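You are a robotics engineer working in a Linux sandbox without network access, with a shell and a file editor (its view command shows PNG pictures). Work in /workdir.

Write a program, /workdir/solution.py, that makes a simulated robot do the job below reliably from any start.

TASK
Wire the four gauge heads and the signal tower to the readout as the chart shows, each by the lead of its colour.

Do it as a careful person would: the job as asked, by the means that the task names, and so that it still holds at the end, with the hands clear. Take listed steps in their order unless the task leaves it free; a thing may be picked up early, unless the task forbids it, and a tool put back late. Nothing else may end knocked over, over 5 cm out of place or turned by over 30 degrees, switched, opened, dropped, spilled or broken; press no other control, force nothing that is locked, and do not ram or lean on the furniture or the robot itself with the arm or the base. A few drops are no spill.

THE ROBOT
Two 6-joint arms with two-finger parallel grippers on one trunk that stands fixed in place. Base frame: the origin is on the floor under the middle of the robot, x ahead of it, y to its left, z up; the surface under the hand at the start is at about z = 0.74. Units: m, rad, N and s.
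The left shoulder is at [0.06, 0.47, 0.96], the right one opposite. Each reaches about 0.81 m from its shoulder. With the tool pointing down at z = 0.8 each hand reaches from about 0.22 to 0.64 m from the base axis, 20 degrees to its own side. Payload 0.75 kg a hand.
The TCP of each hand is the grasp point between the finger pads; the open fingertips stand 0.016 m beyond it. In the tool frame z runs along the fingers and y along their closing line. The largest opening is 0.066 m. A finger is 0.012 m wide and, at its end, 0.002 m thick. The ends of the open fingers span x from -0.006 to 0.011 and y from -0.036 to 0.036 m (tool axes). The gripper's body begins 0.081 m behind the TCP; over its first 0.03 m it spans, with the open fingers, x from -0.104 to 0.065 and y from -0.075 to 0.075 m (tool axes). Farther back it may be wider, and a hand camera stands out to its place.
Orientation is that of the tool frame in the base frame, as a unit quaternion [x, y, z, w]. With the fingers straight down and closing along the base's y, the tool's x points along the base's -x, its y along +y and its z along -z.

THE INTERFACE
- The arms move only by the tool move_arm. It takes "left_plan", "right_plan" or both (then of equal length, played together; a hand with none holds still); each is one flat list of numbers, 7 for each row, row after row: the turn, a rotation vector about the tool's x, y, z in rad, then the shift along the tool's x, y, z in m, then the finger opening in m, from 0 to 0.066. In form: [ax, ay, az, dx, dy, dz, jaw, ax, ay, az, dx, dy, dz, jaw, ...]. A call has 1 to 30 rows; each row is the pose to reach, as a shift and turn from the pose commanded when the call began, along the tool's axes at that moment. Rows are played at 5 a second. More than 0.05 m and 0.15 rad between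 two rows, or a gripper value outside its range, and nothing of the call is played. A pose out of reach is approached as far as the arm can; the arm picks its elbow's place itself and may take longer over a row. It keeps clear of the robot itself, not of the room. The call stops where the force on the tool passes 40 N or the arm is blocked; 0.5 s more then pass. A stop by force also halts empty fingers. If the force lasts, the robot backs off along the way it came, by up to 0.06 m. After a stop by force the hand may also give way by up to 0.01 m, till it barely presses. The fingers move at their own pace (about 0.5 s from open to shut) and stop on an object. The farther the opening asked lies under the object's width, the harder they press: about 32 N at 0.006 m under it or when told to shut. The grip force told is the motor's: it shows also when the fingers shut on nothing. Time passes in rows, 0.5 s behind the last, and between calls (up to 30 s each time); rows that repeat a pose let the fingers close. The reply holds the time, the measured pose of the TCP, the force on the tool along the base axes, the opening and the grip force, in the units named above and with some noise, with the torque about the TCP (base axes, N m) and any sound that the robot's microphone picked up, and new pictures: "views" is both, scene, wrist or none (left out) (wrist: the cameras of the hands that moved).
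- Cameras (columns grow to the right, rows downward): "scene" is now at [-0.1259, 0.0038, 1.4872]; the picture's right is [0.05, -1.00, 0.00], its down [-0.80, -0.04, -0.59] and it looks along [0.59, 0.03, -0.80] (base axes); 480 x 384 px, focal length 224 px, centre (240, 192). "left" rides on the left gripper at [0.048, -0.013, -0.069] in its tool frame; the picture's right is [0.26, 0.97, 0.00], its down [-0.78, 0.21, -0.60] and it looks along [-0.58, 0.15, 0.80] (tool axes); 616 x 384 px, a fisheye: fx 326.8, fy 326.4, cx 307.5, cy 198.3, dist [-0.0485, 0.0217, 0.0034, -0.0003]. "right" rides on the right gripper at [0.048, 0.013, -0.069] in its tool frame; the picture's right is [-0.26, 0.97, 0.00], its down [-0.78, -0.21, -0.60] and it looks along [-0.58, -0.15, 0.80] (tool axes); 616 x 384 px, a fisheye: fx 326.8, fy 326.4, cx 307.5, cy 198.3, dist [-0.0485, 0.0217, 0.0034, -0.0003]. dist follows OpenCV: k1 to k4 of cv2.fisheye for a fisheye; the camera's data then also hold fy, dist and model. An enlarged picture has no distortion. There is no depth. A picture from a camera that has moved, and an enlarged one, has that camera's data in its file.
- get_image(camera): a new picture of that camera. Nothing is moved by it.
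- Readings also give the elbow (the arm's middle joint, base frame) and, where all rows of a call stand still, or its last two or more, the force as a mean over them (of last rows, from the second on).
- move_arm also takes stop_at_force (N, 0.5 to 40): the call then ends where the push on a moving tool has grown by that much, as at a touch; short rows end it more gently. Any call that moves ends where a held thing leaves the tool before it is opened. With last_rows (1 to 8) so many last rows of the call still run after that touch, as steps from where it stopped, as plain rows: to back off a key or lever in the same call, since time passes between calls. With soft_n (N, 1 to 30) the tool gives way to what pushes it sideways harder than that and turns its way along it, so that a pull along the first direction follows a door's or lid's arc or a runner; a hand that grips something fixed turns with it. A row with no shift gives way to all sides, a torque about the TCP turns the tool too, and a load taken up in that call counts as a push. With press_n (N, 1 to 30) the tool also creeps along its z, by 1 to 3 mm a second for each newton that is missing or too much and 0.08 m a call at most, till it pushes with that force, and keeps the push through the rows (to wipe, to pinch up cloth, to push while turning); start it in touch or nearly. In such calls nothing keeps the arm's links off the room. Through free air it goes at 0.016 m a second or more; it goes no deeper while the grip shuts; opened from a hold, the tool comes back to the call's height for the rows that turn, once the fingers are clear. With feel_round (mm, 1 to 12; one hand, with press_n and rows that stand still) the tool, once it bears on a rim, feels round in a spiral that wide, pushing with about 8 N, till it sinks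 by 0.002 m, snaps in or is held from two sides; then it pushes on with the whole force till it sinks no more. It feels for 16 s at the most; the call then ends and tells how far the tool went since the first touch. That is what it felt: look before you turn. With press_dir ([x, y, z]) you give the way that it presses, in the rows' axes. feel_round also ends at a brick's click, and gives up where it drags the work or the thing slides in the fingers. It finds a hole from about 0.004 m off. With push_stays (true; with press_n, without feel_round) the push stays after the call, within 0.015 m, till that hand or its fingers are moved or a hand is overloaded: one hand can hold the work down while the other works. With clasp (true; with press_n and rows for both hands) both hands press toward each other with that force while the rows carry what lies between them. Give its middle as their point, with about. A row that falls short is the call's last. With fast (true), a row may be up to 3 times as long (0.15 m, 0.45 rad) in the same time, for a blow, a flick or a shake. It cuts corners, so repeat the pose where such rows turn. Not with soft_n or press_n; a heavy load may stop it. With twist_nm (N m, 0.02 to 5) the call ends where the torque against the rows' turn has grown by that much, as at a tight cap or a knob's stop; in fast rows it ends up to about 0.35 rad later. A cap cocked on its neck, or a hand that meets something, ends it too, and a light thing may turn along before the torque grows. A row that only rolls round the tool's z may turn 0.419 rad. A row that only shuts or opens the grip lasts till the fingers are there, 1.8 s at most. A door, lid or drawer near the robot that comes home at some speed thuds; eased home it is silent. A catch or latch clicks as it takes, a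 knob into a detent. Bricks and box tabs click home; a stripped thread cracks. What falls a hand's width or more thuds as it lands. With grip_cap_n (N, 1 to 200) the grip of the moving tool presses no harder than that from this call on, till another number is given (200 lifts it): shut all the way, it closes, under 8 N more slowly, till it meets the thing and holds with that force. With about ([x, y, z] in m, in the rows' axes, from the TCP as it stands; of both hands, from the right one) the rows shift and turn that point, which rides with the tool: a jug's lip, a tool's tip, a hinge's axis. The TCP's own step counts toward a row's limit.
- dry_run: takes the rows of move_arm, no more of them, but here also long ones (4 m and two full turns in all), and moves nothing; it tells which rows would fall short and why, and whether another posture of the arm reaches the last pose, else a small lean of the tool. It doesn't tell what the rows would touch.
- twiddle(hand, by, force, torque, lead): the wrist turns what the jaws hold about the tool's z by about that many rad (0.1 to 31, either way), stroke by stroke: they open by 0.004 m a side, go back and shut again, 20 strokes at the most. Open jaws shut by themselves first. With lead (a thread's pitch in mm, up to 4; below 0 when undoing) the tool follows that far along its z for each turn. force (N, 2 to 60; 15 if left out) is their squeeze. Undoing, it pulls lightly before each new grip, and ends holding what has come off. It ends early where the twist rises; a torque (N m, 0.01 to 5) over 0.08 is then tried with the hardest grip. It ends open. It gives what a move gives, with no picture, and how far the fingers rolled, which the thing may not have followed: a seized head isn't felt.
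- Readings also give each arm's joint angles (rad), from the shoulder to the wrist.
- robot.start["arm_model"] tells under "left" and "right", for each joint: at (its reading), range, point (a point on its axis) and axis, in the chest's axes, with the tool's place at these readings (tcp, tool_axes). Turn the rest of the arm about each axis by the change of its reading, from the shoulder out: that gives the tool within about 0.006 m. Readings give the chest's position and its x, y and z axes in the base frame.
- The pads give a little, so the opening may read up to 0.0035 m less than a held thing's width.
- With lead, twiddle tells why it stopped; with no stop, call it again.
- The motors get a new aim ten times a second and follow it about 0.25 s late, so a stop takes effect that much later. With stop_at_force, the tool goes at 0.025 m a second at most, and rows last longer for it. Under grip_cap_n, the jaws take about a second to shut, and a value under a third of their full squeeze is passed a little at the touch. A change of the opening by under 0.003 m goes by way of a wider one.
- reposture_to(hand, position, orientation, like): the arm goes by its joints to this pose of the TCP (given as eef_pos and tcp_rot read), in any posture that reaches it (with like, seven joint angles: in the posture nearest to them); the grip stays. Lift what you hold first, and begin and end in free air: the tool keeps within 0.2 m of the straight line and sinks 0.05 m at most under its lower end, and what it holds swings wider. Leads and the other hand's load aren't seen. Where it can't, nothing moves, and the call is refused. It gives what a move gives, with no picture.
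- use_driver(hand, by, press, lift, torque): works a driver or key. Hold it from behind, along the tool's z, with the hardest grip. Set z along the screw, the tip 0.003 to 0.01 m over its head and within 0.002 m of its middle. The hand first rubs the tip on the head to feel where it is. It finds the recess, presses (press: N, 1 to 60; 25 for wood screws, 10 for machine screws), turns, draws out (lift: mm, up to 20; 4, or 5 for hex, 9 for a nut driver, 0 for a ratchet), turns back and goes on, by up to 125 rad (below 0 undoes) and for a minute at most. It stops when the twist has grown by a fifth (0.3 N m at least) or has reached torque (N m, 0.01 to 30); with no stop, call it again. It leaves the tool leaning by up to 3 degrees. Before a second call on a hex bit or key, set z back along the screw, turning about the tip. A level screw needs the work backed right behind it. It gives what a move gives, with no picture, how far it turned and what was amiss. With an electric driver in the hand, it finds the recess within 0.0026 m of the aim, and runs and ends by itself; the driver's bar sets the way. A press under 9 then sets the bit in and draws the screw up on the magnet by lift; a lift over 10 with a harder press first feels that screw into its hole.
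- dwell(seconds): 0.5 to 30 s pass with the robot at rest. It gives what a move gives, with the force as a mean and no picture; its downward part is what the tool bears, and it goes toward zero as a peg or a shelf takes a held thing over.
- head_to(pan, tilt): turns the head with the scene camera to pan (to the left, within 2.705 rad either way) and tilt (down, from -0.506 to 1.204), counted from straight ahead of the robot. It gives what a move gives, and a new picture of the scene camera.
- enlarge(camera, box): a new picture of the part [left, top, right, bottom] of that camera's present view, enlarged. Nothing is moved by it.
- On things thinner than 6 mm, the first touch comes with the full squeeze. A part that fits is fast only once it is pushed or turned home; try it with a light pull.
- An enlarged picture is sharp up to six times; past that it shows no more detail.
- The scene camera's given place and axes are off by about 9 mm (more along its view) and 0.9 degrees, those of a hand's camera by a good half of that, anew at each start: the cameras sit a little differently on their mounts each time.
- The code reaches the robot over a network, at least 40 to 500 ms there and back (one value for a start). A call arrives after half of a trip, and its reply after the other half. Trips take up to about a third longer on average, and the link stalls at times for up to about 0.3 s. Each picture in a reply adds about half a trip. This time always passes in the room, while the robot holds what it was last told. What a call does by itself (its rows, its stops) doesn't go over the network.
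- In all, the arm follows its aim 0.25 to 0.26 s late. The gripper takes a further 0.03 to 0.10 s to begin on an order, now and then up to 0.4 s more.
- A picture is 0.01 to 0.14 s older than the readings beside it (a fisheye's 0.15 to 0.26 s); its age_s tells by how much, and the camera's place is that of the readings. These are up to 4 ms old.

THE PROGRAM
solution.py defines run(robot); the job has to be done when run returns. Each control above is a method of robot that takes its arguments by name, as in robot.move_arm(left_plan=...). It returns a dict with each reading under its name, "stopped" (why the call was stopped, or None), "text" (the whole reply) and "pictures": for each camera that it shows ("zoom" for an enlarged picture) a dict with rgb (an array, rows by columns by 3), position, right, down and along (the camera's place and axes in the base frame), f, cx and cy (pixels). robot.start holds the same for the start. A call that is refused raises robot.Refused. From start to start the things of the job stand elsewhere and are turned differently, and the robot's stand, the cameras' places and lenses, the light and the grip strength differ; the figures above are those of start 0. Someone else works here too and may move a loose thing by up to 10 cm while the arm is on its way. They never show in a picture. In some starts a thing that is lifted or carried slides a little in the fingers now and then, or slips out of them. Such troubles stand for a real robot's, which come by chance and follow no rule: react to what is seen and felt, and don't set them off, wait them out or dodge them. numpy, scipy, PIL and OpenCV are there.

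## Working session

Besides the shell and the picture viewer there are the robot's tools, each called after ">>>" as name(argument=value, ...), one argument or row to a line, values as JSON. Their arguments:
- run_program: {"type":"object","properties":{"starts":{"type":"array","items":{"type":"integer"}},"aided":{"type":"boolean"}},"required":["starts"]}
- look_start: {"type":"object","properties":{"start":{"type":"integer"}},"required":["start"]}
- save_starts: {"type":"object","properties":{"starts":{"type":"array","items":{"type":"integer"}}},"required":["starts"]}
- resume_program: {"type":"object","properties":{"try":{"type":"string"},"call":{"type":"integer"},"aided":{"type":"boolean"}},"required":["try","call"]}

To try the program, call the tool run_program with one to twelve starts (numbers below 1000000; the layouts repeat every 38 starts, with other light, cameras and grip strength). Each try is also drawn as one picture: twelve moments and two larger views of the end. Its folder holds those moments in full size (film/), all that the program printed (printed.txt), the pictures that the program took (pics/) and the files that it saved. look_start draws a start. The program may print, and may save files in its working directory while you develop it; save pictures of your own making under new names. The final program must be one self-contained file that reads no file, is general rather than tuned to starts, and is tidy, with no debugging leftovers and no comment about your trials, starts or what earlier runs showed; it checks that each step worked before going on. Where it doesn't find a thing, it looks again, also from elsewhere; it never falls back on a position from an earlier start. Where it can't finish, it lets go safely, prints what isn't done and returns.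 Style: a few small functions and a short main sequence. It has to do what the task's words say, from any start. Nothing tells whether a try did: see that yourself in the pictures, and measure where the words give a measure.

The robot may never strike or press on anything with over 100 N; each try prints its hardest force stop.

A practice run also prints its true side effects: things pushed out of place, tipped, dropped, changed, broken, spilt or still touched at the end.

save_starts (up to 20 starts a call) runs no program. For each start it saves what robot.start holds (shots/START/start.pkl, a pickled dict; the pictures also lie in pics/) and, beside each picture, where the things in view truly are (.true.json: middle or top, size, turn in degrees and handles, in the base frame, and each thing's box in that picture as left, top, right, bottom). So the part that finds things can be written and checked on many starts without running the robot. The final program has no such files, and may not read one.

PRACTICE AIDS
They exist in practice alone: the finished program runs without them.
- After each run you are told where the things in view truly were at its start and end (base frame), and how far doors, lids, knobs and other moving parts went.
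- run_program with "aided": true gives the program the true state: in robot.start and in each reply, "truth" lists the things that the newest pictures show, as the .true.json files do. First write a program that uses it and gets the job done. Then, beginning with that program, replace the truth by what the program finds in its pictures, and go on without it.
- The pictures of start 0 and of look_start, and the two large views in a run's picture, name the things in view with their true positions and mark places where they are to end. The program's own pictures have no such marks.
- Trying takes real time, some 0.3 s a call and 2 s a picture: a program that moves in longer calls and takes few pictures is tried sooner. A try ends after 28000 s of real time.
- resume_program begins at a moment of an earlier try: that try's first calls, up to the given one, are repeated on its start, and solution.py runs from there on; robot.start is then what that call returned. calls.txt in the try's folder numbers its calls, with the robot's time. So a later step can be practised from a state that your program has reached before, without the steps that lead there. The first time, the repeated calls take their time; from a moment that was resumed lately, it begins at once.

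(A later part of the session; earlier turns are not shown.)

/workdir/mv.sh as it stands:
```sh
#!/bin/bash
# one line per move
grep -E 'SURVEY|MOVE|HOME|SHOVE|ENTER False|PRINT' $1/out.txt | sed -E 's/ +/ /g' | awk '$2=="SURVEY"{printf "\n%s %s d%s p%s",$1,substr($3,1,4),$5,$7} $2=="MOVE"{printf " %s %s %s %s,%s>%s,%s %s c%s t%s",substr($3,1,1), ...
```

```bash
cd /workdir && cat src/a_geometry.py src/c_arm.py
```

```text
"""Wires the gauge heads and the signal tower to the readout as the chart shows.

Poses are 4x4 matrices in the base frame. A socket's frame lies in its mouth, x pointing
inward. A plug's frame lies in its front face, x along the pin, so the two coincide once the
plug is home. A hand's frame lies between the fingertips, x away from its camera, z up the fingers.
"""
import itertools
import random
import re
from collections.abc import Callable
from contextlib import suppress
from dataclasses import dataclass
from functools import cache

import cv2
import numpy as np
from scipy.optimize import least_squares, linear_sum_assignment
from scipy.spatial.transform import Rotation

TABLE_Z = 0.74
SOCKET_Z = TABLE_Z + 0.03
PLATFORM_EDGE, PLATFORM_Z = 0.18, 0.835
PIN, BODY, BOOT, CABLE = 0.013, 0.028, 0.010, 0.45
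PLUG_RADIUS, PORT_PITCH = 0.00735, 0.046
PORT_RING = ((0.0091, -1),)                # (radius, +1 if lighter inside) on the readout
HEAD_RING = ((0.0086, 1), (0.0064, -1))    # the same on a gauge head or the tower
HUES = {"red": 0, "yellow": 48, "green": 135, "blue": 218}
COLOURS = (*HUES, "black")

# Shapes are boxes, each (low corner, high corner) in the frame of the socket.
READOUT_SHAPE = ((0, -0.125, -0.03), (0.12, 0.125, 0.09))
PLUG_SHAPE = ((-0.05, -0.008, -0.008), (0, 0.008, 0.008))
LEAD_SHAPE = ((-0.08, -0.004, -0.03), (0, 0.004, 0.004))
LOW_HEAD = [((0, -0.044, -0.03), (0.089, 0.044, 0.04)), ((0.02, -0.04, 0), (0.07, 0.04, 0.064)),
            ((0.037, -0.008, 0), (0.053, 0.008, 0.085))]
TALL_HEAD = LOW_HEAD[:2] + [((0.022, -0.021, 0), (0.088, 0.021, 0.118))]
HEAD_MIDDLE = (0.045, 0, 0)
TOWER = [((0, -0.029, -0.03), (0.089, 0.029, 0.04)), ((0.027, -0.018, 0), (0.063, 0.018, 0.118))]


class Setback(Exception):
    """A step did not work; the job goes on from a fresh look."""


# ---------------------------------------------------------------- geometry

def frame(turn=(0, 0, 0), place=(0, 0, 0)):
    result = np.eye(4)
    result[:3, :3] = cv2.Rodrigues(np.asarray(turn, float))[0]
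    result[:3, 3] = place
    return result


def pose(x=0.0, y=0.0, z=0.0, yaw=0.0, roll=0.0, tilt=0.0):
    """Angles in degrees; a positive tilt raises the x axis."""
    turn = Rotation.from_euler("ZXY", [yaw, roll, -tilt], degrees=True)
    return frame(turn.as_rotvec(), (x, y, z))


def turn_of(matrix):
    return Rotation.from_matrix(matrix[:3, :3]).as_rotvec()


def yaw_of(matrix):
    return np.degrees(np.arctan2(matrix[1, 0], matrix[0, 0]))


def apply(matrix, points):
    return np.asarray(points) @ matrix[:3, :3].T + matrix[:3, 3]


def distance(a, b):
    return np.linalg.norm(a[:3, 3] - b[:3, 3])


def unit(vectors):
    return vectors / (np.linalg.norm(vectors, axis=-1, keepdims=True) + 1e-12)


def lattice(xs, ys, zs=(0.0,)):
    return np.array(list(itertools.product(xs, ys, zs)), float)


def circles(*sections):
    """Points on circles about the x axis, each given as (x, radius)."""
    angles = np.linspace(0, 2 * np.pi, 72, endpoint=False)
    return np.vstack([np.stack([np.full(72, x), r * np.cos(angles), r * np.sin(angles)], 1)
                      for x, r in sections])


def levelled(matrix):
    return pose(*matrix[:3, 3], yaw_of(matrix))


def middle_of(plug):
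    return apply(plug, (-BODY / 2, 0, 0))


def between(start, end, step):
    """Evenly spaced poses after start, up to end."""
    turn, shift = turn_of(inverse(start) @ end), (inverse(start) @ end)[:3, 3]
    count = int(max(np.linalg.norm(shift) / step, np.linalg.norm(turn) / 0.14)) + 1
    return [start @ frame(turn * k / count, shift * k / count) for k in range(1, count + 1)]


def clearance(points, boxes):
    """The least distance from points to boxes, each (pose, low corner, high corner); below 0 inside."""
    least, columns = np.inf, np.reshape(points, (-1, 3)).T.copy()
    for at, low, high in boxes:
        local = at[:3, :3].T @ (columns - at[:3, 3:])
        beyond = np.maximum(np.reshape(low, (3, 1)) - local, local - np.reshape(high, (3, 1)))
        gaps = np.linalg.norm(np.maximum(beyond, 0), axis=0) + np.minimum(beyond.max(0), 0)
        least = np.minimum(least, gaps.reshape(np.shape(points)[:-1]).min(-1))
    return least


inverse = np.linalg.inv


# ---------------------------------------------------------------- an arm

FINGERTIP = frame((0, np.pi, 0), (0.0075, 0, 0.0165))      # the hand's frame in the tool's
STICTION = np.array([3.5, 12, 7, 4, 4, 2]) * 1e-3           # rad that a joint trails its aim
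STIFFNESS = np.array([66, 200, 235, 52, 110, 9])            # N m a rad
REACH = 0.6                                                 # from the shoulder to the wrist
WIDE, AJAR, SHUT = 0.066, 0.029, 0.0


@cache
def hand_points(opening):
    """Points on the fingers, the gripper's body, its cameras and the wrist."""
    parts = [lattice((-0.012, 0.025), np.linspace(-0.075, 0.075, 11), (0.09, 0.118)),
             lattice((0.045, 0.065, 0.085, 0.105), (-0.025, 0, 0.025), (0.115, 0.155)),
             lattice((-0.058, -0.041), (-0.027, 0, 0.027), (0.08, 0.105)),
             lattice((-0.035, 0.035), (-0.035, 0.035), (0.16, 0.2, 0.25))]
    for height in (0, 0.008, 0.016, 0.025, 0.035, 0.045, 0.055, 0.065, 0.078):
        grown = min(height, 0.065)
        side = opening / 2 + 0.002 + 0.28 * grown
        parts.append(lattice(np.linspace(-0.31 * grown, 0.009 + 0.41 * grown, 4), (-side, side), (height,)))
    return np.vstack(parts)


class Arm:
    """An arm with soft joints whose readings are off by errors that calibration finds."""

    def __init__(self, robot, side):
        model, chest = robot.start["arm_model"][side], np.array(robot.start["chest position"])
        axes, points, self.rest, self.limits = (np.delete(model[key], 2, 0)
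                                                for key in ("axis", "point", "at", "range"))
        self.axes, self.points = unit(axes), points + chest
        self.tool_at_rest = frame(turn_of(np.transpose(model["tool_axes"])), model["tcp"] + chest)
        self.robot, self.side, self.sign = robot, side, 1 if side == "left" else -1
        self.take(robot.start)
        self.aim, self.aim_known, self.jaw = self.tool, True, WIDE
        self.mount = inverse(self.tool @ FINGERTIP) @ given_pose(robot.start["pictures"][side])
        self.errors = np.zeros(12)                           # joint offsets, base shift, camera turn
        self.lags = np.array([-STICTION, STICTION])          # when turning back, and forth

    def chain(self, angles):
        """The tool's pose at these angles, and its Jacobian."""
        link, axes, points = np.eye(4), [], []
        for axis, point, angle in zip(self.axes, self.points, angles - self.rest):
            axes.append(link[:3, :3] @ axis)
            points.append(apply(link, point))
            joint = frame(axis * angle)
            joint[:3, 3] = point - joint[:3, :3] @ point
            link = link @ joint
        tool = link @ self.tool_at_rest
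        return tool, np.hstack([axes, np.cross(axes, tool[:3, 3] - points)]).T

    def unchain(self, goal, angles):
        for _ in range(25):
            tool, jacobian = self.chain(angles)
            miss = np.r_[turn_of(goal[:3, :3] @ tool[:3, :3].T), goal[:3, 3] - tool[:3, 3]]
            if np.abs(miss).max() < 1e-5:
                break
            step = np.linalg.solve(jacobian.T @ jacobian + 1e-5 * np.eye(6), jacobian.T @ miss)
            angles = angles + step * min(1, 0.5 / np.abs(step).max())
        return angles

    def hand_at(self, angles):
        return frame(place=self.errors[6:9]) @ self.chain(angles + self.errors[:6])[0] @ FINGERTIP

    def camera_at(self, angles):
        return self.hand_at(angles) @ frame(self.errors[9:]) @ self.mount

    def angles_for(self, hand, near):
        tool = frame(place=-self.errors[6:9]) @ hand @ inverse(FINGERTIP)
        return self.unchain(tool, near + self.errors[:6]) - self.errors[:6]

    def strain(self, angles, push):
        """How far each joint gives when the fingertips push with that force."""
        tool, jacobian = self.chain(angles + self.errors[:6])
        return jacobian.T @ np.r_[np.cross(tool[:3, :3] @ FINGERTIP[:3, 3], push), push] / STIFFNESS

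    def wrist(self, hand):
        """The way from the shoulder to the wrist."""
        return apply(hand, (0.0075, 0, 0.216)) - self.points[1]

    def torque(self, point, push):
        """What a push asks of the first joint, which is soft and soon counts as blocked."""
        return abs(np.cross(point - self.points[0], push)[2])

    def posture(self, hand):
        """Joint angles well within the arm's range that put the hand there, or None."""
        wrist = self.wrist(hand)
        if not 0.12 < np.linalg.norm(wrist) < REACH + 0.01:
            return None
        heading = np.arctan2(wrist[1], wrist[0]) * self.axes[0, 2]
        angles = np.array([heading, 0.4, 1.2, 0, 1.3, 0])
        tool, jacobian = self.chain(angles)
        angles[5] = turn_of(hand @ inverse(tool @ FINGERTIP)) @ jacobian[:3, 5]
        angles = (self.angles_for(hand, angles) + np.pi) % (2 * np.pi) - np.pi
        within = np.all((angles > self.limits[:, 0] + 0.05) & (angles < self.limits[:, 1] - 0.05))
        easy = angles[2] > 0.25 and abs(angles[3]) < 2 and angles[4] > 0.2 and abs(angles[5]) < 2.9
        return angles if within and easy and distance(self.hand_at(angles), hand) < 0.001 else None

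    @property
    def hand(self):
        return self.hand_at(self.angles)

    def take(self, reply):
        self.tool = frame(Rotation.from_quat(reply[self.side + "_tcp_rot"]).as_rotvec(),
                          reply[self.side + "_eef_pos"])
        self.angles = self.unchain(self.tool, np.delete(reply[self.side + "_joint angles"], 2))
        self.opening, self.force = reply[self.side + "_opening"], np.array(reply[self.side + "_force"])
        self.clicked = bool(re.search(r"heard:.*(snap|click)", reply.get("text", "")))

    def play(self, rows):
        plan = [float(value) for row in rows for value in (*turn_of(row), *row[:3, 3], self.jaw)]
        reply = self.robot.move_arm(**{self.side + "_plan": plan})
        self.take(reply)
        self.aim = frame(turn_of(self.aim @ rows[-1]), apply(self.aim, rows[-1][:3, 3]))
        if reply["stopped"] or re.search("commanded pose is now|out of reach", reply["text"]):
            self.aim, self.aim_known = self.tool, False
            raise Setback(f"the {self.side} arm fell short ({reply['stopped'] or 'out of reach'})")

    def renew_aim(self):
        """In free air: commands the present pose outright, since rows count from the last command."""
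        self.aim, self.aim_known = self.tool, True
        self.take(self.robot.reposture_to(
            hand=self.side, position=self.aim[:3, 3].tolist(), like=np.insert(self.angles, 2, 0).tolist(),
            orientation=Rotation.from_matrix(self.aim[:3, :3]).as_quat().tolist()))

    def send(self, postures):
        """Aims the joints at each posture in turn."""
        aims = [self.aim]
        for angles in np.clip(postures, self.limits[:, 0] + 0.05, self.limits[:, 1] - 0.02):
            aims += between(aims[-1], self.chain(angles)[0], 0.048)
        aims = aims[1:] + aims[-1:]
        for first in range(0, len(aims), 30):
            self.play(inverse(self.aim) @ aims[first:first + 30])

    def follow(self, path, learn=0.0, push=(0, 0, 0)):
        """Moves the hand along poses; each joint is led by its lag, and by what a push asks of it."""
        postures = [self.angles]
        for hand in path:
            postures.append(self.angles_for(hand, postures[-1]))
        forth = np.clip((postures[-1] - postures[-2]) / 0.003 + 0.5, 0, 1)
        lead = self.lags[0] * (1 - forth) + self.lags[1] * forth + self.strain(postures[-1], push)
        self.send(np.array(postures[1:]) + lead)
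        gain = learn * np.array([0.7, 1, 0.8, 0.5, 0.5, 0.5]) * np.where([forth < 0.25, forth > 0.75], 1, 0.4)
        self.lags = np.sort(np.clip(self.lags + gain * (postures[-1] - self.angles), -0.04, 0.04), 0)

    def go(self, hand, learn=0.0):
        self.follow(between(self.hand, hand, 0.02), learn)

    def grip(self, opening):
        self.jaw = opening
        self.play([np.eye(4)] * 3)

    def release(self):
        """Eases off and lets go."""
        if self.jaw == SHUT:
            self.go(self.hand)
            self.grip(min(self.opening + 0.016, WIDE))

    def look(self):
        return View(self.robot.get_image(camera=self.side)["pictures"][self.side], self.camera_at(self.angles))

    def look_at(self, point, width):
        """An enlarged picture, that many metres wide, round a point."""
        view = View(self.robot.start["pictures"][self.side], self.camera_at(self.angles))
        half = min(view.focal[0] * width / 2 / np.linalg.norm(point - view.camera[:3, 3]), 150)
        middle = np.clip(view.project(point), half, np.array(view.rgb.shape[1::-1]) - half)
        reply = self.robot.enlarge(camera=self.side, box=np.r_[middle - half, middle + half].round().tolist())
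        return View(reply["pictures"]["zoom"], view.camera)
```

```bash
cd /workdir && cat src/b_vision.py
```

```text
# ---------------------------------------------------------------- pictures

def given_pose(picture):
    result = frame(place=picture["position"])
    axes = np.array([picture["right"], picture["down"], picture["along"]]).T
    result[:3, :3] = Rotation.from_matrix(axes).as_matrix()
    return result


class View:
    """A picture with its lens and the pose of its camera."""

    def __init__(self, picture, camera):
        self.rgb = np.asarray(picture["rgb"], np.float32)
        self.camera = camera
        self.focal = np.array([picture["f"], picture.get("fy", picture["f"])])
        self.centre = np.array([picture["cx"], picture["cy"]]) - 0.5
        self.fisheye = picture["dist"] if picture.get("model") == "fisheye" else None

    def stretch(self, angle):
        return np.polyval([*self.fisheye[::-1], 1], angle ** 2)

    def project(self, points):
        local = apply(inverse(self.camera), points)
        across, depth = local[..., :2], local[..., 2:]
        if self.fisheye is None:
            return self.centre + self.focal * across / np.maximum(depth, 1e-3)
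        angle = np.arctan2(np.linalg.norm(across, axis=-1, keepdims=True), depth)
        return self.centre + self.focal * unit(across) * angle * self.stretch(angle)

    def rays(self, pixels):
        """Unit directions in the camera's frame."""
        flat = (np.asarray(pixels) - self.centre) / self.focal
        radius = np.linalg.norm(flat, axis=-1, keepdims=True)
        angle = np.arctan(radius)
        if self.fisheye is not None:
            for _ in range(8):
                angle = radius / self.stretch(angle)
        return np.concatenate([unit(flat) * np.sin(angle), np.cos(angle)], -1)

    def on_level(self, pixel, z):
        ray = self.camera[:3, :3] @ self.rays(pixel)
        return self.camera[:3, 3] + ray * (z - self.camera[2, 3]) / min(ray[2], -1e-3)

    def plane(self, corner, right, down, size):
        """The picture as it lies on a plane; right and down are the steps of one pixel."""
        columns, rows = np.meshgrid(np.arange(size[0]), np.arange(size[1]))
        points = corner + columns[..., None] * np.array(right) + rows[..., None] * np.array(down)
        return cv2.remap(self.rgb, self.project(points).astype(np.float32), None, cv2.INTER_LINEAR)


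def sample(image, pixels):
    return cv2.remap(image, pixels.astype(np.float32), None, cv2.INTER_LINEAR,
                     borderMode=cv2.BORDER_REPLICATE)


def blur(image, sigma):
    return cv2.GaussianBlur(image.astype(np.float32), (0, 0), sigma)


def ramp(values, zero, one):
    return np.clip((values - zero) / (one - zero), 0, 1).astype(np.float32)


def morph(mask, operation, size):
    kernel = cv2.getStructuringElement(cv2.MORPH_ELLIPSE, (size, size))
    return cv2.morphologyEx(mask.astype(np.uint8), operation, kernel) > 0


def blobs(mask):
    """The label image, and (label, left, top, width, height, area) of each connected part."""
    count, labels, stats, _ = cv2.connectedComponentsWithStats(mask.astype(np.uint8))
    return labels, [(k, *stats[k]) for k in range(1, count)]


def likeness(rgb, colour):
    """From 0 to 1: how much each pixel looks like a lead of that colour."""
    hue, saturation, value = cv2.split(cv2.cvtColor(rgb, cv2.COLOR_RGB2HSV))
    strength = saturation * value / (value + 6)
    if colour == "black":
        return ramp(value / (np.percentile(value[::4, ::4], 93) + 1), 0.62, 0.2) * ramp(strength, 0.5, 0.33)
    off = np.abs((hue - HUES[colour] + 180) % 360 - 180)
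    floor = 0.45 if colour == "yellow" else 0.33
    return ramp(strength, floor, floor + 0.28) * ramp(off, 32, 22)


# ---------------------------------------------------------------- fitting shapes to edges

def outline(view, at, corners, count=72):
    """Points round the silhouette of a convex shape, and their outward normals in the picture."""
    pixels = view.project(apply(at, corners))
    ring = cv2.convexHull(pixels.astype(np.float32), returnPoints=False).ravel()
    ring = np.append(ring, ring[0])
    walked = np.r_[0, np.cumsum(np.linalg.norm(np.diff(pixels[ring], axis=0), axis=1))]
    stops = np.linspace(0, walked[-1], count, endpoint=False)
    points = np.stack([np.interp(stops, walked, corners[ring, k]) for k in range(3)], 1)
    pixels = view.project(apply(at, points))
    normals = unit((np.roll(pixels, -1, 0) - np.roll(pixels, 1, 0))[:, ::-1] * (1, -1))
    return points, normals * np.sign(np.sum(normals * (pixels - pixels.mean(0))))


def search_shape(view, parts, guess, spread, scale):
    """The change of pose, in units of spread, that gives the most contrast across the outlines."""
    rng = np.random.default_rng(0)
    edges = [(*outline(view, guess, corners, 36), blur(field, max(0.6, 0.0005 * scale)))
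             for corners, field in parts]
    best = np.zeros((1, 6))
    for width, count in ((1.2, 4000), (0.35, 1500), (0.12, 1000)):
        tries = best[np.arange(count) % len(best)] + rng.normal(0, width, (count, 6))
        tries[:len(best)] = best
        tries *= spread > 0
        turns = Rotation.from_rotvec(tries[:, :3] * spread[:3]).as_matrix()
        score = -0.003 * np.sum(tries ** 2, 1)
        for points, normals, field in edges:
            moved = points @ turns.transpose(0, 2, 1) + (tries[:, 3:] * spread[3:])[:, None]
            pixels, step = view.project(apply(guess, moved)), normals * max(1.2, 0.001 * scale)
            contrast = sample(field, pixels - step) - sample(field, pixels + step)
            score += np.clip(contrast, -0.1, 0.6).mean(1) / len(edges)
        best = tries[np.argsort(-score)[:20]]
    return best[0]


def nearest_edges(field, pixels, normals, reach):
    """How far along each normal the field falls most steeply, and by how much it falls there."""
    steps = np.linspace(-reach, reach, 41)
    line = pixels[:, None] + normals[:, None] * steps[:, None]
    fall = sample(field, line - normals[:, None]) - sample(field, line + normals[:, None])
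    peak = np.argmax(np.sqrt(np.maximum(fall, 0)) * (1 - 0.3 * (steps / reach) ** 2), 1)
    for _ in range(4):
        near = np.clip(peak[:, None] + (-1, 0, 1), 0, 40)
        peak = np.clip(peak + np.argmax(np.take_along_axis(fall, near, 1), 1) - 1, 0, 40)
    return steps[peak], fall[np.arange(len(peak)), peak] * (peak % 40 > 0)


def fit_shape(view, parts, guess, spread):
    """Fits convex parts, each (corners, field that is high inside it), near a guessed pose.

    spread holds the doubt about the guess: three turns and three shifts in its own axes.
    Returns the pose and the share of the outline that lies on an edge.
    """
    spread = np.array(spread, float)
    scale = view.focal[0] / distance(view.camera, guess)
    tolerance = max(0.5, 0.00022 * scale)

    def placed(change):
        return guess @ frame(*np.split(change * spread, 2))

    change = search_shape(view, parts, guess, spread, scale)
    fields = [blur(field, max(0.5, 0.00008 * scale)) for _, field in parts]
    for reach in (0.0014, 0.001, 0.001, 0.0007, 0.0007, 0.0006, 0.0006):
        normal, pull, found = np.eye(6), -change, []
        for (corners, _), field in zip(parts, fields):
            points, normals = outline(view, placed(change), corners)
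            pixels = view.project(apply(placed(change), points))
            miss, fall = nearest_edges(field, pixels, normals, max(2.0, reach * scale))
            nudged = [view.project(apply(placed(change + d), points)) for d in np.eye(6) * 1e-3]
            slopes = np.sum((np.array(nudged) - pixels) * normals, 2) * 1e3
            weight = np.clip(fall / 0.08 - 0.4, 0, 1) / (1 + (miss / tolerance) ** 2)
            weighted = slopes * weight / tolerance ** 2
            normal, pull = normal + weighted @ slopes.T, pull + weighted @ miss
            found.append((fall > 0.05) & (np.abs(miss) < 1.6 * tolerance))
        change = change + np.linalg.solve(normal, pull)
    return placed(change), np.mean(found)


def fit_ring(view, ring, guess, spread):
    grey = view.rgb.mean(2)
    around = sample(grey, view.project(apply(guess, circles((0, 0.004), (0, 0.008), (0, 0.012))))[None])
    grey = grey / (np.percentile(around, 95) + 5)
    return fit_shape(view, [(circles((0, r)), sign * grey) for r, sign in ring], guess, spread)


def fit_plug(view, colour, guess, spread):
    bevel = 0.0007
    body = circles((0, PLUG_RADIUS - bevel), (-bevel, PLUG_RADIUS),
                   (bevel - BODY, PLUG_RADIUS), (-BODY, PLUG_RADIUS - bevel))
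    boot = circles((-BODY, 0.0051), (-BODY - BOOT, 0.0032))
    dark = -0.6 * np.log(view.rgb.max(2) + 12)
    field = dark if colour == "black" else likeness(view.rgb, colour)
    return fit_shape(view, [(body, field), (boot, dark)], guess, spread)


# ---------------------------------------------------------------- sockets, labels and the chart

@dataclass(eq=False)
class Socket:
    at: np.ndarray
    ring: tuple
    word: np.ndarray
    shape: list
    colour: str = ""
    done: bool = False
    lost: bool = False             # it may have moved since it was last seen
    origin: np.ndarray = None      # where it stood at first
    patience: int = 7              # how many more times it may be moved


def ring_marks(view):
    """(kind of ring, middle pixel, long diameter) of all that is shaped like a socket's ring."""
    grey = blur(view.rgb.mean(2), 0.5)
    ground = cv2.medianBlur(np.clip(grey, 0, 255).astype(np.uint8), 61) + 2.0
    ratio = cv2.resize(grey / ground, None, fx=2, fy=2, interpolation=cv2.INTER_CUBIC)
    masks = [(HEAD_RING, ratio > level) for level in (1.5, 1.25, 1.8, 1.05, 0.85)]
    masks += [(PORT_RING, ratio < level) for level in (0.7, 0.55, 0.85)]
    marks = []
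    for ring, mask in masks:
        contours, links = cv2.findContours(mask.astype(np.uint8), cv2.RETR_CCOMP, cv2.CHAIN_APPROX_NONE)
        for k, contour in enumerate(contours):
            if links[0, k, 3] >= 0 or not 45 < len(contour) < 400:
                continue
            middle, (short, long), angle = cv2.fitEllipse(contour)
            local = (contour[:, 0] - middle) @ frame((0, 0, np.radians(angle)))[:2, :2]
            if not short > 0.3 * long or np.std(np.linalg.norm(2 * local / (short, long), axis=1)) > 0.05:
                continue
            pixel = np.array(middle) / 2 - 0.25
            if all(np.linalg.norm(pixel - other) > 5 or long / 2 > 1.2 * size for _, other, size in marks):
                marks.append((ring, pixel, long / 2))
    return marks


def word_image(ink, shortest):
    """The letters in a patch of ink, levelled and scaled to one size; None if there are none."""
    ink = np.clip(ink / (np.percentile(ink, 99) + 1e-6), 0, 1).astype(np.float32)
    labels, parts = blobs(ink > 0.5)
    letters = np.isin(labels, [k for k, x, y, w, h, area in parts
                               if h >= shortest and area > 0.2 * w * h and min(x, y) > 0
                               and x + w < ink.shape[1] and y + h < ink.shape[0]])
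    rows, columns = np.nonzero(letters)
    if len(rows) < 3 * shortest ** 2:
        return None
    slope = min(np.linspace(-0.3, 0.3, 61),
                key=lambda s: np.ptp(np.percentile(rows - s * columns, (3, 97))))
    top, bottom = np.percentile(rows - slope * columns, (2, 98))
    left, right = np.percentile(columns, (0.3, 99.7))
    x, y = np.meshgrid(left + (right - left) * np.linspace(-0.03, 1.03, 120),
                       top + (bottom - top) * np.linspace(-0.1, 1.1, 24))
    return blur(sample(ink, np.dstack([x, y + slope * x])), 1.0)


def word_match(a, b):
    scores = []
    for slant in np.linspace(-0.4, 0.4, 9):
        shear = np.array([[1, slant, 3 - 12 * slant], [0, 1, 1]])
        scores.append(cv2.matchTemplate(cv2.warpAffine(a, shear, (126, 26)), b, cv2.TM_CCOEFF_NORMED).max())
    return max(scores)


def read_label(view, at, ring):
    half, step = (0.025 if ring is PORT_RING else 0.05), 0.0004
    grey = view.plane(apply(at, (0, half, 0.036)), -step * at[:3, 1], (0, 0, -step),
                      (int(2 * half / step), 72)).mean(2)
    operation = cv2.MORPH_BLACKHAT if ring is PORT_RING else cv2.MORPH_TOPHAT
    return word_image(cv2.morphologyEx(grey, operation, np.ones((17, 17), np.uint8)), 10)


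def shape_behind(view, at):
    """The shape of a socket's device, by what stands on its housing: a lamp, a black probe or neither."""
    lamp, probe, housing = (sample(view.rgb, view.project(apply(at, points))[None]) for points in (
        lattice((0.045,), (-0.008, 0, 0.008), np.linspace(0.06, 0.11, 8)),
        lattice((0.04,), np.linspace(-0.006, 0.006, 13), (0.09, 0.094, 0.098)),
        lattice((0.005, 0.01), (-0.025, -0.02, 0.02, 0.025), (0.04,))))
    if sum(likeness(lamp, colour).mean() for colour in ("red", "green")) > 0.5:
        return TOWER
    return TALL_HEAD if np.percentile(probe.max(2), 15) < 0.52 * np.median(housing.max(2)) else LOW_HEAD


def find_sockets(view):
    """The empty sockets that show clearly, from left to right."""
    fits, sockets = [], []
    for ring, pixel, diameter in ring_marks(view):
        place = view.on_level(pixel, SOCKET_Z)
        size = diameter / view.focal[0] * np.linalg.norm(place - view.camera[:3, 3])
        if 0.014 < size < 0.025 and 0.3 < place[0] < 0.8 and abs(place[1]) < 0.7:
            fits += [(*fit_ring(view, ring, pose(*place, yaw), (0, 0, 0.25, 0.001, 0.001, 0)), ring)
                     for yaw in (-20, 20)]
    for at, found, ring in sorted(fits, key=lambda fit: -fit[1]):
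        hole = sample(view.rgb, view.project(apply(at, circles((0, 0.003))))[None])
        if (found > 0.72 and abs(yaw_of(at)) < 65 and all(distance(at, other.at) > 0.02 for other in sockets)
                and (hole.mean() < 60 or all(likeness(hole, colour).mean() < 0.5 for colour in HUES))):
            sockets.append(Socket(at, ring, read_label(view, at, ring), shape_behind(view, at)))
    return sorted((socket for socket in sockets if socket.word is not None), key=lambda socket: -socket.at[1, 3])


def facing(left, right):
    """The pose midway between two sockets of one face."""
    (x, y, _), middle = (left.at - right.at)[:3, 3], (left.at + right.at)[:3, 3] / 2
    return left.at if left is right else pose(*middle, np.degrees(np.arctan2(-x, y)))


def find_ports(view, sockets):
    """The readout's row of sockets, filled in where a lead covers a part of a ring."""
    rings = [socket for socket in sockets if socket.ring is PORT_RING]
    pairs = [(a, b) for a, b in zip(rings, rings[1:]) if abs(distance(a.at, b.at) - PORT_PITCH) < 0.006]
    if not pairs:
        return []
    left, right = pairs[len(pairs) // 2]
    fits = [fit_ring(view, PORT_RING, facing(left, right) @ pose(y=-k * distance(left.at, right.at)),
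                     (0, 0, 0.02, 0.002, 0.002, 0)) for k in np.arange(-3.5, 4)]
    row = max((fits[k:k + len(COLOURS)] for k in range(4)), key=lambda row: sum(found for _, found in row))
    ports = [Socket(at, PORT_RING, read_label(view, at, PORT_RING), [READOUT_SHAPE])
             for at, found in row if found > 0.5]
    return [port for port in ports if port.word is not None]


def chart_word(grey, end, length, span):
    """The word beside one end of a drawn lead; span is how far it may reach, in lead lengths."""
    x, y = np.meshgrid(np.arange(*sorted((0, span)), 0.004), np.arange(-0.16, 0.12, 0.004))
    patch = blur(sample(grey, end + x[..., None] * length + y[..., None] * (0, length[0])), 1.2)
    ink = cv2.morphologyEx(patch, cv2.MORPH_BLACKHAT, np.ones((21, 21), np.uint8))
    for line in ((1, 41), (41, 1)):
        ink -= cv2.morphologyEx(ink, cv2.MORPH_OPEN, np.ones(line, np.uint8))
    return word_image(cv2.morphologyEx(ink, cv2.MORPH_OPEN, np.ones((3, 3), np.uint8)), 12)


def read_chart(view, readout):
    """For each colour whose row shows: the words at the two ends of its drawn lead."""
    step = 0.0008
    rgb = view.plane(apply(readout, (0.2, 0.4, 0.36)), -step * readout[:3, 1], (0, 0, -step), (1000, 500))
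    grey, rows = rgb.mean(2), {}
    for colour in COLOURS:
        mask = morph(likeness(rgb, colour) > 0.5, cv2.MORPH_OPEN, 3)
        labels, parts = blobs(mask)
        for k, _, _, width, height, area in parts:
            if not (100 < width < 280 and height < 0.45 * width and area < 0.08 * width ** 2):
                continue
            knobs, ends = blobs(morph(labels == k, cv2.MORPH_OPEN, 11))
            ends = sorted(tuple(np.argwhere(knobs == end[0]).mean(0)[::-1]) for end in ends)
            if len(ends) != 2 or ends[1][0] - ends[0][0] < 0.7 * width:
                continue
            middle, length = np.mean(ends, 0), 1.15 * np.subtract(ends[1], ends[0])
            words = (chart_word(grey, middle - length / 2, length, -0.85),
                     chart_word(grey, middle + length / 2, length, 0.47))
            if all(word is not None for word in words):
                rows[colour] = words
    return rows


# ---------------------------------------------------------------- leads on the bench

class TopView:
    """Where each colour of lead shows on the bench, from above, at a pixel a millimetre."""

    CORNER = np.array([0.1, -0.7, TABLE_Z + PLUG_RADIUS])

    def __init__(self, view, boxes):
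        rgb = view.plane(self.CORNER, (0.001, 0, 0), (0, 0.001, 0), (700, 1400))
        hidden = np.zeros(rgb.shape[:2], np.uint8)
        eye = view.camera[:3, 3]
        for at, low, high in boxes:
            rays = apply(at, lattice(*zip(low, high))) - eye
            shadow = eye + rays * (self.CORNER[2] - eye[2]) / np.minimum(rays[:, 2:], -0.01)
            cv2.fillConvexPoly(hidden, cv2.convexHull(self.pixels(shadow).astype(np.int32)), 1)
        middle = rgb[350:1050:4, 120:380:4].reshape(-1, 3)
        wood = np.median(middle[middle[:, 0] >= 0.6 * np.percentile(middle[:, 0], 97)], 0) + 1
        red, green, blue = cv2.split((blur(rgb, 0.8) + 2) / wood)
        self.bare = ramp(np.abs(np.log(blue / red)), 0.2, 0.1) * ramp(green, 0.2, 0.3)
        labels, parts = blobs(morph(morph(self.bare > 0.5, cv2.MORPH_OPEN, 5), cv2.MORPH_CLOSE, 9))
        self.inland = morph(np.isin(labels, [part[0] for part in parts if part[5] > 9000]), cv2.MORPH_CLOSE, 31)
        self.maps = {colour: likeness(rgb, colour) for colour in HUES}
        plain, light = (1 - np.max(list(self.maps.values()), 0)) * (hidden == 0), np.max([red, green, blue], 0)
        thin = light / cv2.morphologyEx(np.minimum(light, 1.1), cv2.MORPH_CLOSE, np.ones((9, 9)))
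        grey, lines = (1 - self.bare) * plain, ramp(thin, 0.7, 0.5) * cv2.erode(plain, np.ones((7, 7)))
        self.maps["black"] = np.maximum(grey * ramp(green, 0.65, 0.5), lines)
        self.metal = grey * ramp(green, 0.45, 0.6)
        self.clutter = np.max(list(self.maps.values()), 0)

    def pixels(self, points):
        return (points[..., :2] - self.CORNER[:2]) * 1000

    def mean(self, image, at, points):
        return float(sample(image, self.pixels(apply(at, points))[None]).mean())

    def plug_scores(self, colour, middles, yaw):
        own, turn = self.maps[colour], pose(yaw=yaw)[:2, :2]
        pattern = ((own, 1.0, range(-12, 13, 4), (-6, -3, 3, 6)),
                   (own, -0.5, range(-12, 13, 6), (-11, 11)),
                   (own, -0.3, (-21, -18, 18, 21), (-8, 8)),
                   (own, -0.4, (19, 22, 25), (-1, 1)),
                   (self.bare, 0.5, range(-24, 25, 12), (-13, 13)),
                   (self.metal, 0.3, (17, 20, 23), (-1, 1)),
                   (self.maps["black"], 0.3, (-22, -20, -18), (-2, 0, 2)),
                   (own, 0.2, (-34, -31, -28), (0,)))
        return sum(weight * sample(image, middles[:, None] + lattice(xs, ys)[:, :2] @ turn.T).mean(1)
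                   for image, weight, xs, ys in pattern)

    def plugs(self, colour):
        """Poses of the plugs of one colour, the clearest first."""
        thick = morph(morph(self.maps[colour] > 0.4, cv2.MORPH_CLOSE, 7), cv2.MORPH_OPEN, 7)
        middles = np.argwhere(thick & (self.inland | (colour != "black")))[:30000, ::-1]
        if not len(middles):
            return []
        yaws = np.arange(-180, 180, 5)
        scores = np.array([self.plug_scores(colour, middles, yaw) for yaw in yaws])
        found = []
        while scores.max() > 1.6:
            turn, k = np.unravel_index(scores.argmax(), scores.shape)
            found.append(pose(*(self.CORNER + (*middles[k] / 1000, 0)), yaws[turn]) @ pose(BODY / 2))
            scores[:, np.linalg.norm(middles - middles[k], axis=1) < 14] = 0
        return found


@dataclass(eq=False)
class Plug:
    at: np.ndarray
    colour: str
    top: TopView
```

```bash
cd /workdir && ./mv.sh runs/029_start32; ls runs/029_start32 | head -40; cat trace.py; cat crop.py; cat seg.sh
```

```text
[63] v002 d0 p10 r black connect 383,-134>542,-29 r0.0 c0.8 t0.00 True/1
[97] v010 d1 p9 r black connect 429,-149>492,-348 r-8.0 c1.8 t0.00 True/1
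[128] v018 d2 p8 r green connect 313,-201>465,-127 r0.0 c0.8 t0.00 True/3
[162] v026 d3 p7 r green connect 357,-226>541,16 r8.0 c3.6 t0.19 !the right arm fell short (stopped in row 13 (right hand): th
[188] v030 d3 p7 r green connect 380,-245>541,16 r8.0 c3.1 t0.02 !something holds the green plug back.
[219] v038 d3 p7 r green hand_over 385,-241>400,0 r0.0 c4.7 t0.08
[243] v042 d3 p7 l green connect 402,30>541,16 r0.0 c2.6 t0.00 True/4
[277] v050 d4 p6 l red connect 489,159>541,62 r0.0 c0.7 t0.01 True/2
[309] v058 d5 p5 l red hand_over 450,180>430,90 r0.0 c4.5 t0.01
[333] v062 d5 p5 r red connect 452,87>537,-259 r0.0 c1.9 t0.03 False/5 !the red plug did not click.
[373] v070 d5 p5 r red connect 450,93>538,-256 r0.0 c4.1 t0.05 True/1
[404] v078 d6 p4 l yellow connect 404,236>519,256 r0.0 c0.5 t0.00 True/1
[435] v086 d7 p3 l yellow connect 363,247>539,154 r0.0 c0.8 t0.00 True/3
[468] v094 d8 p2 r blue tug 281,-19>293,-88 r0.0 c5.0 t0.59
[491] v095 d8 p2 l blue connect 275,88>540,108 r0.0 c1.8 t0.06 True/2
[523] v103 d9 p1 l blue connect 316,13>625,405 r-8.0 c2.4 t0.03 True/1
[554] v111 d10 p0
calls.txt
film
film.png
out.txt
pics
printed.txt
solution.py
start.pkl
v001_station.jpg
v001_station.pkl
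v002_survey.jpg
v002_survey.pkl
v003_black.jpg
v003_black.pkl
v004_black.jpg
v004_black.pkl
v005_black.jpg
v005_black.pkl
v006_black.jpg
v006_black.pkl
v007_ring.jpg
v007_ring.pkl
v008_black.jpg
v008_black.pkl
v009_ring.jpg
v009_ring.pkl
v010_survey.jpg
v010_survey.pkl
v011_black.jpg
v011_black.pkl
v012_black.jpg
v012_black.pkl
v013_black.jpg
v013_black.pkl
v014_black.jpg
v014_black.pkl
v015_ring.jpg
v015_ring.pkl
v016_black.jpg
v016_black.pkl


# ================================================================ DEV TRACE (not in the final file)
import pickle, time, traceback, builtins
np.set_printoptions(precision=1, suppress=True, linewidth=200)
_out = open('out.txt', 'w'); _S = {'n': 0, 'img': 0, 't': time.time(), 'last': {}}
def log(*a): builtins.print('[%d]' % _S['n'], *a, file=_out, flush=True)
def print(*a): builtins.print(*a); log('PRINT', *a)
def P(m):
    y, r, t = Rotation.from_matrix(m[:3, :3]).as_euler('ZXY', degrees=True)
    return '(%.1f %.1f %.1f y%.1f r%.1f t%.1f)' % (*m[:3, 3] * 1e3, y, r, -t)
def SH(s): return 'tower' if s.shape == TOWER else 'low' if s.shape == LOW_HEAD else 'tall'
def save(name, rgb):
    _S['img'] += 1; f = 'v%03d_%s.jpg' % (_S['img'], name)
    cv2.imwrite(f, np.clip(rgb, 0, 255).astype('u1')[..., ::-1], [cv2.IMWRITE_JPEG_QUALITY, 92]); return f
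def dump(f, view, *rest):
    d = dict(view.__dict__); d['rgb'] = cv2.imencode('.jpg', np.clip(view.rgb, 0, 255).astype('u1'), [cv2.IMWRITE_JPEG_QUALITY, 97, cv2.IMWRITE_JPEG_SAMPLING_FACTOR, cv2.IMWRITE_JPEG_SAMPLING_FACTOR_444])[1]
    pickle.dump((d, *rest), open(f[:-4] + '.pkl', 'wb'))
def overlay(view, at, pts):
    im = np.clip(view.rgb, 0, 255).astype('u1').copy()
    for p in np.clip(view.project(apply(at, pts)), -1e4, 1e4): cv2.circle(im, tuple(int(x * 8) for x in p), 9, (255, 0, 255), -1, cv2.LINE_AA, 3)
    return im
def wrap(owner, name):
    def deco(f):
        old = owner[name] if isinstance(owner, dict) else getattr(owner, name)
        new = lambda *a, **k: f(old, *a, **k)
        owner.__setitem__(name, new) if isinstance(owner, dict) else setattr(owner, name, new)
    return deco
G = globals()
class Proxy:
    def __init__(s, r): s.r = r; s.start = r.start; s.Refused = r.Refused
    def __getattr__(s, n):
        def call(**k):
            try: o = getattr(s.r, n)(**k)
            except s.r.Refused as e: log('REFUSED', n, e); raise
            _S['n'] += 1; _S['last'].update(o)
            extra = [l for l in o.get('text', '').split('\n') if l and not l.startswith(('left_', 'right_', 'left joints', 'right joints', 'chest', 'head pan', 'time', 'stops so far'))]
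            if extra and n not in ('enlarge', 'get_image', 'reposture_to', 'head_to') or 'heard' in o.get('text', ''): log('TEXT', n, extra)
            return o
        return call
@wrap(G, 'fit_plug')
def _(old, view, colour, guess, spread):
    at, f = old(view, colour, guess, spread)
    if view.rgb.shape[1] < 700 and view.fisheye is None:
        n = save(colour, overlay(view, at, circles((0, PLUG_RADIUS), (-BODY, PLUG_RADIUS), (PIN, .004), (-BODY - BOOT, .0032))[::3])); dump(n, view, colour, guess, spread, at, _S['arm'].hand)
        log('  plug', n, P(at), 'd', P(inverse(guess) @ at), 'f %.2f' % f, 'hand in plug', P(inverse(at) @ _S['arm'].hand))
    return at, f
@wrap(G, 'fit_ring')
def _(old, view, ring, guess, spread):
    at, f = old(view, ring, guess, spread)
    if view.rgb.shape[1] < 700 and view.fisheye is None and spread[5]:
        n = save('ring', overlay(view, at, circles(*[(0, r) for r, _ in ring])[::3])); dump(n, view, len(ring), guess, spread, at, _S['arm'].hand)
        log('  ring%d' % len(ring), n, P(at), 'd', P(inverse(guess) @ at), 'f %.2f' % f)
    return at, f
@wrap(Arm, 'follow')
def _(old, arm, path, learn=0.0, push=(0, 0, 0)):
    _S['arm'] = arm; old(arm, path, learn, push)
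    log('    go', arm.side[0], len(path), P(path[-1]), 'err', (arm.hand - path[-1])[:3, 3] * 1e3, 'F', _S['last'][arm.side + '_force'], arm.opening, 'push %.0f' % np.linalg.norm(push[:2]) if any(push) else '')
@wrap(Bench, 'photograph')
def _(old, b, *a):
    v = old(b, *a); _S['view'] = v; _S['bench'] = b; return v
def state(b): return {'sockets': [(s.at.copy(), len(s.ring), s.word, s.shape, s.colour, s.done) for s in b.sockets], 'errors': [a.errors for a in b.arms], 'mounts': [a.mount for a in b.arms], 'cam': b.camera_error}
@wrap(G, 'read_station')
def _(old, b):
    try: old(b)
    finally: dump(save('station', _S['view'].rgb), _S['view'], state(b))
    log('SOCKETS', [(s.colour, SH(s), P(s.at)) for s in sorted(b.sockets, key=lambda s: -s.at[1, 3])])
    log('CAL cam', np.degrees(b.camera_error[:3]), b.camera_error[3:] * 1e3, *[(np.degrees(a.errors[:6]), a.errors[6:9] * 1e3, np.degrees(a.errors[9:]), a.mount[:3, 3] * 1e3) for a in b.arms])
@wrap(G, 'adjust')
def _(old, b, sightings):
    old(b, sightings)
    log('  adjust', ' '.join('%d:%.2f' % (len(m), np.degrees(max(np.linalg.norm(unit(apply(inverse(a.camera_at(q)), s.at[:3, 3])) - r) for r, s in m))) for a, q, m in sightings))
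@wrap(Bench, 'survey')
def _(old, b):
    old(b); v = _S['view']; im = np.clip(v.rgb, 0, 255).astype('u1').copy()
    for p in b.plugs: cv2.arrowedLine(im, *[tuple(map(int, x)) for x in v.project(apply(p.at, [(-BODY, 0, 0), (PIN, 0, 0)]))], (255, 0, 255), 1, cv2.LINE_AA)
    for s in b.sockets: cv2.line(im, *[tuple(map(int, x)) for x in v.project(apply(s.at, [(-.04, 0, 0), (0, 0, 0)]))], (0, 255, 255) if s.done else (255, 128, 0), 1, cv2.LINE_AA)
    n = save('survey', im); dump(n, v, state(b)); log('SURVEY', n, 'done', sum(s.done for s in b.sockets), 'plugs', len(b.plugs), 't %.0f' % (time.time() - _S['t']))
@wrap(G, 'find_sockets')
def _(old, view):
    r = old(view)
    if view.rgb.shape[1] < 700: n = save('search', view.rgb); dump(n, view); log('  search', n, [(len(s.ring), SH(s), P(s.at)) for s in r])
    return r
@wrap(G, 'assign_colours')
def _(old, b, chart):
    log('CHART', list(chart)); old(b, chart)
@wrap(G, 'carry_out')
def _(old, b, m):
    log('MOVE', m.pick.arm.side, m.plug.colour, P(m.pick.at), 'grip', P(m.pick.grip), m.action.__name__, P(m.place.at), 'costs %.1f %.1f %.1f tangle %.2f' % (m.cost, m.pick.cost, m.place.cost, tangle(m.plug))); return old(b, m)
@wrap(G, 'enter')
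def _(old, m, held, nudge):
    r = old(m, held, nudge); log('  ENTER', r, P(inverse(m.socket.at) @ m.place.arm.hand @ held)); return r
@wrap(G, 'push_home')
def _(old, m, held):
    arm, socket = m.place.arm, m.socket; n = _S['n']
    try: return old(m, held)
    finally: log('  HOME', socket.colour, len(socket.ring), arm.side, P(inverse(socket.at) @ arm.hand @ held), arm.clicked, _S['n'] - n, _S['last'][arm.side + '_force'])
@wrap(G, 'walk_head')
def _(old, b, w, hold):
    log('SHOVE', w.head.colour, P(w.head.at), '->', P(w.to), len(w.steps), 'steps', P(hold.grip), 'trouble', *['%s %.1f+%.1f>%.1f' % (h.colour, misplacement(b, h, h.at), cramp(b, h, {}), cramp(b, h, {w.head: w.to})) for h in b.heads], '%.1f' % w.cost); old(b, w, hold)
@wrap(G, 'swing')
def _(old, arm, head, foot, angle):
    want = head.at @ swung(foot, angle)
    try: old(arm, head, foot, angle)
    finally: log('  SWING', foot[:2] * 1e3, '%.0f' % np.degrees(angle), P(head.at), 'off', P(inverse(want) @ head.at))
@wrap(G, 'search_heads')
def _(old, b):
    old(b)
    if any(h.origin is not None and straying(h, h.at) > 0.25 for h in b.heads): log('HEADS', *['%s %s %.2f;' % (h.colour, P(h.at), straying(h, h.at)) for h in b.heads if straying(h, h.at) > 0.25])
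@wrap(G, 'run')
def _(old, robot):
    pickle.dump(robot.start, open('start.pkl', 'wb'))
    try: old(Proxy(robot))
    except Exception as e: print('CRASH', repr(e)); log(traceback.format_exc())
    log('END t %.0f' % (time.time() - _S['t']), _S['last'].get('time_s'))
import cv2,numpy as np,sys,glob
ims=[]
for a in sys.argv[1:]:
    d,n,side=a.split(':'); fs=sorted(glob.glob('runs/%s/v*_survey.jpg'%d.replace('_','_start'))); i=cv2.imread(fs[int(n)]); w=i.shape[1]
    i=i[-620:-120,:800] if side=='l' else i[-620:-120,w-800:]
    i=i.copy(); cv2.putText(i,a,(5,490),0,0.7,(255,255,255),2); ims.append(i)
if len(ims)%2: ims.append(ims[0]*0)
cv2.imwrite('tmp/m.png',np.vstack([np.hstack(ims[k:k+2]) for k in range(0,len(ims),2)]))
#!/bin/bash
awk -F'[][]' -v a=$2 -v b=$3 '$2>=a && $2<=b' $1/out.txt | grep -v "TEXT move_arm \['stops so far[^']*'\]$" | sed -E 's/ +/ /g; s/\[ /[/g; s/ hand in plug/ hip/' | cut -c1-${4:-170}
```

```bash
cd /workdir && python3 crop.py 029_32:0:r 029_32:2:r 029_32:3:r 029_32:4:r 029_32:5:r 029_32:6:r; ./seg.sh runs/029_start32 162 220 200
```

```text
[162] SURVEY v026_survey.jpg done 3 plugs 7 t 364
[162] MOVE right green (357.7 -226.5 747.3 y26.1 r-8.0 t0.0) grip (-20.0 0.0 -4.4 y-0.0 r0.0 t23.0) connect (541.5 16.1 770.0 y0.7 r8.0 t0.0) costs 3.6 0.1 0.0 tangle 0.19
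[163] go r 13 (337.3 -230.3 787.6 y26.1 r-8.0 t23.0) err [2.3 -0.6 0.2] F [0.1, 1.0, 1.8] 0.0277 
[164] go r 1 (338.2 -232.1 772.7 y26.1 r-8.0 t23.0) err [0.2 -0.6 1.1] F [-0.2, 0.6, 0.6] 0.0277 
[165] plug v027_green.jpg (360.1 -226.9 745.7 y25.5 r-0.0 t-0.9) d (2.0 -1.3 -1.7 y-0.6 r-0.0 t-0.9) f 0.68 hip (-22.6 4.0 27.8 y0.2 r-7.8 t24.4)
[166] go r 1 (341.2 -233.8 759.1 y25.5 r-8.0 t23.0) err [-2.7 -4.4 -2. ] F [-2.2, -0.8, 2.2] 0.0277 
[167] plug v028_green.jpg (360.8 -227.5 745.0 y22.1 r-0.1 t-2.7) d (0.3 -0.9 -0.6 y-3.4 r-0.1 t-2.7) f 0.65 hip (-25.2 -1.6 10.9 y2.9 r-8.4 t25.0)
[168] go r 1 (342.0 -234.4 749.6 y22.1 r-8.0 t23.0) err [-1.4 -0.9 -1. ] F [-1.1, -2.2, 2.2] 0.0277 
[169] go r 1 (342.5 -235.6 740.7 y22.1 r-8.0 t23.0) err [-0.4 0.9 3.6] F [-17.4, -11.1, 25.0] 0.0265 
[171] go r 2 (340.4 -230.4 780.3 y22.1 r-8.0 t23.0) err [-3.2 -1.2 -7.9] F [0.2, 0.0, -3.3] 0.0137 
[172] plug v029_green.jpg (355.5 -225.9 774.5 y20.7 r-8.3 t-4.4) d (-0.9 -2.0 -2.2 y-1.8 r-0.1 t-3.6) f 0.69 hip (-19.0 1.4 -3.4 y1.8 r-0.1 t26.6)
[173] TEXT move_arm ['heard: pop', 'stopped in row 13 (right hand): the force on the tool passed its limit at 46 N (the readings are from after the stop); the commanded pose is now the measured one']
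[173] PRINT Looking again: the right arm fell short (stopped in row 13 (right hand): the force on the tool passed its limit at 46 N (the readings are from after the stop); the commanded pose is now th
[174] go r 22 (340.0 -235.9 745.0 y26.1 r-8.0 t23.0) err [12.1 3.1 19.9] F [0.3, 1.0, 0.9] 0.0137 
[175] go r 1 (352.2 -232.7 764.9 y25.1 r-6.9 t25.9) err [4. -5.4 0.5] F [2.3, 2.8, -2.6] 0.0137 
[177] go r 2 (340.4 -241.1 797.2 y24.4 r-6.9 t26.0) err [2.7 -2. 4.9] F [1.6, 3.1, -2.5] 0.0296 
[178] go r 14 (280.0 -500.0 1030.0 y0.0 r-0.0 t0.0) err [-1.7 -4. 0.7] F [-1.0, 1.2, -2.2] 0.0296 
[188] SURVEY v030_survey.jpg done 3 plugs 7 t 435
[188] MOVE right green (380.2 -245.5 747.3 y-13.9 r0.0 t-0.0) grip (-20.0 0.0 -4.4 y-0.0 r0.0 t23.0) connect (541.5 16.1 770.0 y0.7 r8.0 t-0.0) costs 3.1 0.0 0.0 tangle 0.02
[189] go r 12 (360.8 -240.7 788.0 y-13.9 r0.0 t23.0) err [-11.8 5.6 -15.8] F [0.7, 0.7, 1.7] 0.0296 
[190] go r 1 (360.8 -240.7 773.0 y-13.9 r0.0 t23.0) err [-4.7 6.9 0. ] F [0.9, 0.9, 1.0] 0.0296 
[191] plug v031_green.jpg (381.3 -246.6 747.1 y-12.4 r-0.0 t0.8) d (1.4 -0.8 -0.2 y1.5 r-0.0 t0.8) f 0.74 hip (-27.1 7.1 26.2 y-0.8 r0.1 t22.2)
[192] go r 1 (361.8 -242.3 760.7 y-12.4 r0.0 t23.0) err [-3.6 2.4 -1.8] F [0.8, 0.6, 1.3] 0.0296 
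[193] plug v032_green.jpg (381.2 -246.7 747.0 y-12.8 r0.0 t0.6) d (-0.1 -0.1 -0.1 y-0.3 r0.0 t0.6) f 0.73 hip (-23.8 1.5 12.2 y0.6 r-0.4 t22.4)
[194] go r 1 (361.7 -242.3 751.6 y-12.8 r0.0 t23.0) err [-1.7 0.3 -1.8] F [-1.3, -0.1, 2.1] 0.0296 
[195] go r 1 (361.7 -242.3 742.6 y-12.8 r0.0 t23.0) err [-1.3 -0.3 -0.3] F [-5.5, -3.4, 7.8] 0.03 
[197] go r 3 (361.7 -242.3 782.6 y-12.8 r-0.0 t23.0) err [-5.1 -1.3 -9.8] F [-0.6, 0.1, -3.1] 0.0133 
[198] plug v033_green.jpg (377.4 -249.1 778.6 y-13.2 r-1.1 t-0.2) d (1.4 -1.1 1.6 y-0.8 r0.0 t0.5) f 0.72 hip (-21.5 0.8 -5.8 y0.8 r0.0 t22.5)
[199] go r 15 (493.0 17.0 764.4 y1.5 r8.0 t22.6) err [-6.2 0.1 -3.9] F [-2.4, -3.2, 1.8] 0.0133 
[200] plug v034_green.jpg (508.4 15.9 765.9 y0.8 r7.4 t-0.4) d (0.0 -0.2 -0.1 y-0.4 r0.0 t0.0) f 0.76 hip (-21.5 0.8 -5.7 y1.2 r0.0 t22.5)
[200] ring1 v035_ring.jpg (541.9 16.4 769.8 y0.3 r0.0 t-0.0) d (0.4 0.3 -0.2 y-0.4 r0.0 t-0.0) f 0.79
[201] go r 1 (496.4 17.1 764.8 y1.5 r8.0 t22.6) err [2.3 -5. -1.9] F [-4.8, -7.2, 1.3] 0.0133 
[202] plug v036_green.jpg (520.2 10.5 768.6 y-0.3 r7.9 t-0.0) d (-0.1 0.1 0.2 y0.0 r-0.0 t0.1) f 0.75 hip (-21.4 0.8 -5.9 y1.1 r0.0 t22.4)
[202] ring1 v037_ring.jpg (541.9 16.3 769.9 y-0.1 r0.0 t-0.0) d (-0.1 -0.1 0.1 y-0.5 r0.0 t-0.0) f 0.36
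[203] go r 1 (500.5 17.4 764.8 y1.0 r8.0 t22.6) err [-11.2 7.7 -1.9] F [-4.4, -5.8, 1.6] 0.0133 
[204] go r 1 (493.4 18.0 764.3 y0.7 r8.0 t22.6) err [2.7 -3.5 -7.7] F [6.6, 7.6, -2.8] 0.0133 
[204] PRINT Looking again: something holds the green plug back.
[205] TEXT move_arm ['stopped in row 17 (right hand): the force on the tool passed its limit at 40 N (the readings are from after the stop); the commanded pose is now the measured one']
[206] go r 1 (359.6 -236.1 742.7 y-13.0 r-0.8 t23.6) err [-0.1 1.3 -0.4] F [1.0, -7.9, 17.1] 0.0133 
[208] go r 2 (345.1 -234.8 774.6 y-13.1 r-1.8 t23.9) err [-12.1 11.8 -7.3] F [2.8, 2.0, -2.8] 0.0293 
[209] go r 13 (280.0 -500.0 1030.0 y0.0 r-0.0 t0.0) err [-3.5 6.2 -7.1] F [0.8, 0.3, -2.2] 0.0293 
[219] SURVEY v038_survey.jpg done 3 plugs 7 t 510
[219] MOVE right green (385.8 -241.7 747.3 y-33.8 r0.0 t-0.0) grip (-20.0 0.0 -4.4 y-0.0 r0.0 t23.0) hand_over (400.0 -0.0 747.3 y-30.0 r0.0 t-0.0) costs 4.7 0.0 0.0 tangle 0.08
[220] go r 13 (369.1 -230.6 788.0 y-33.8 r0.0 t23.0) err [-7.8 2.3 -12.2] F [-0.5, 0.6, 0.3] 0.0293 
```

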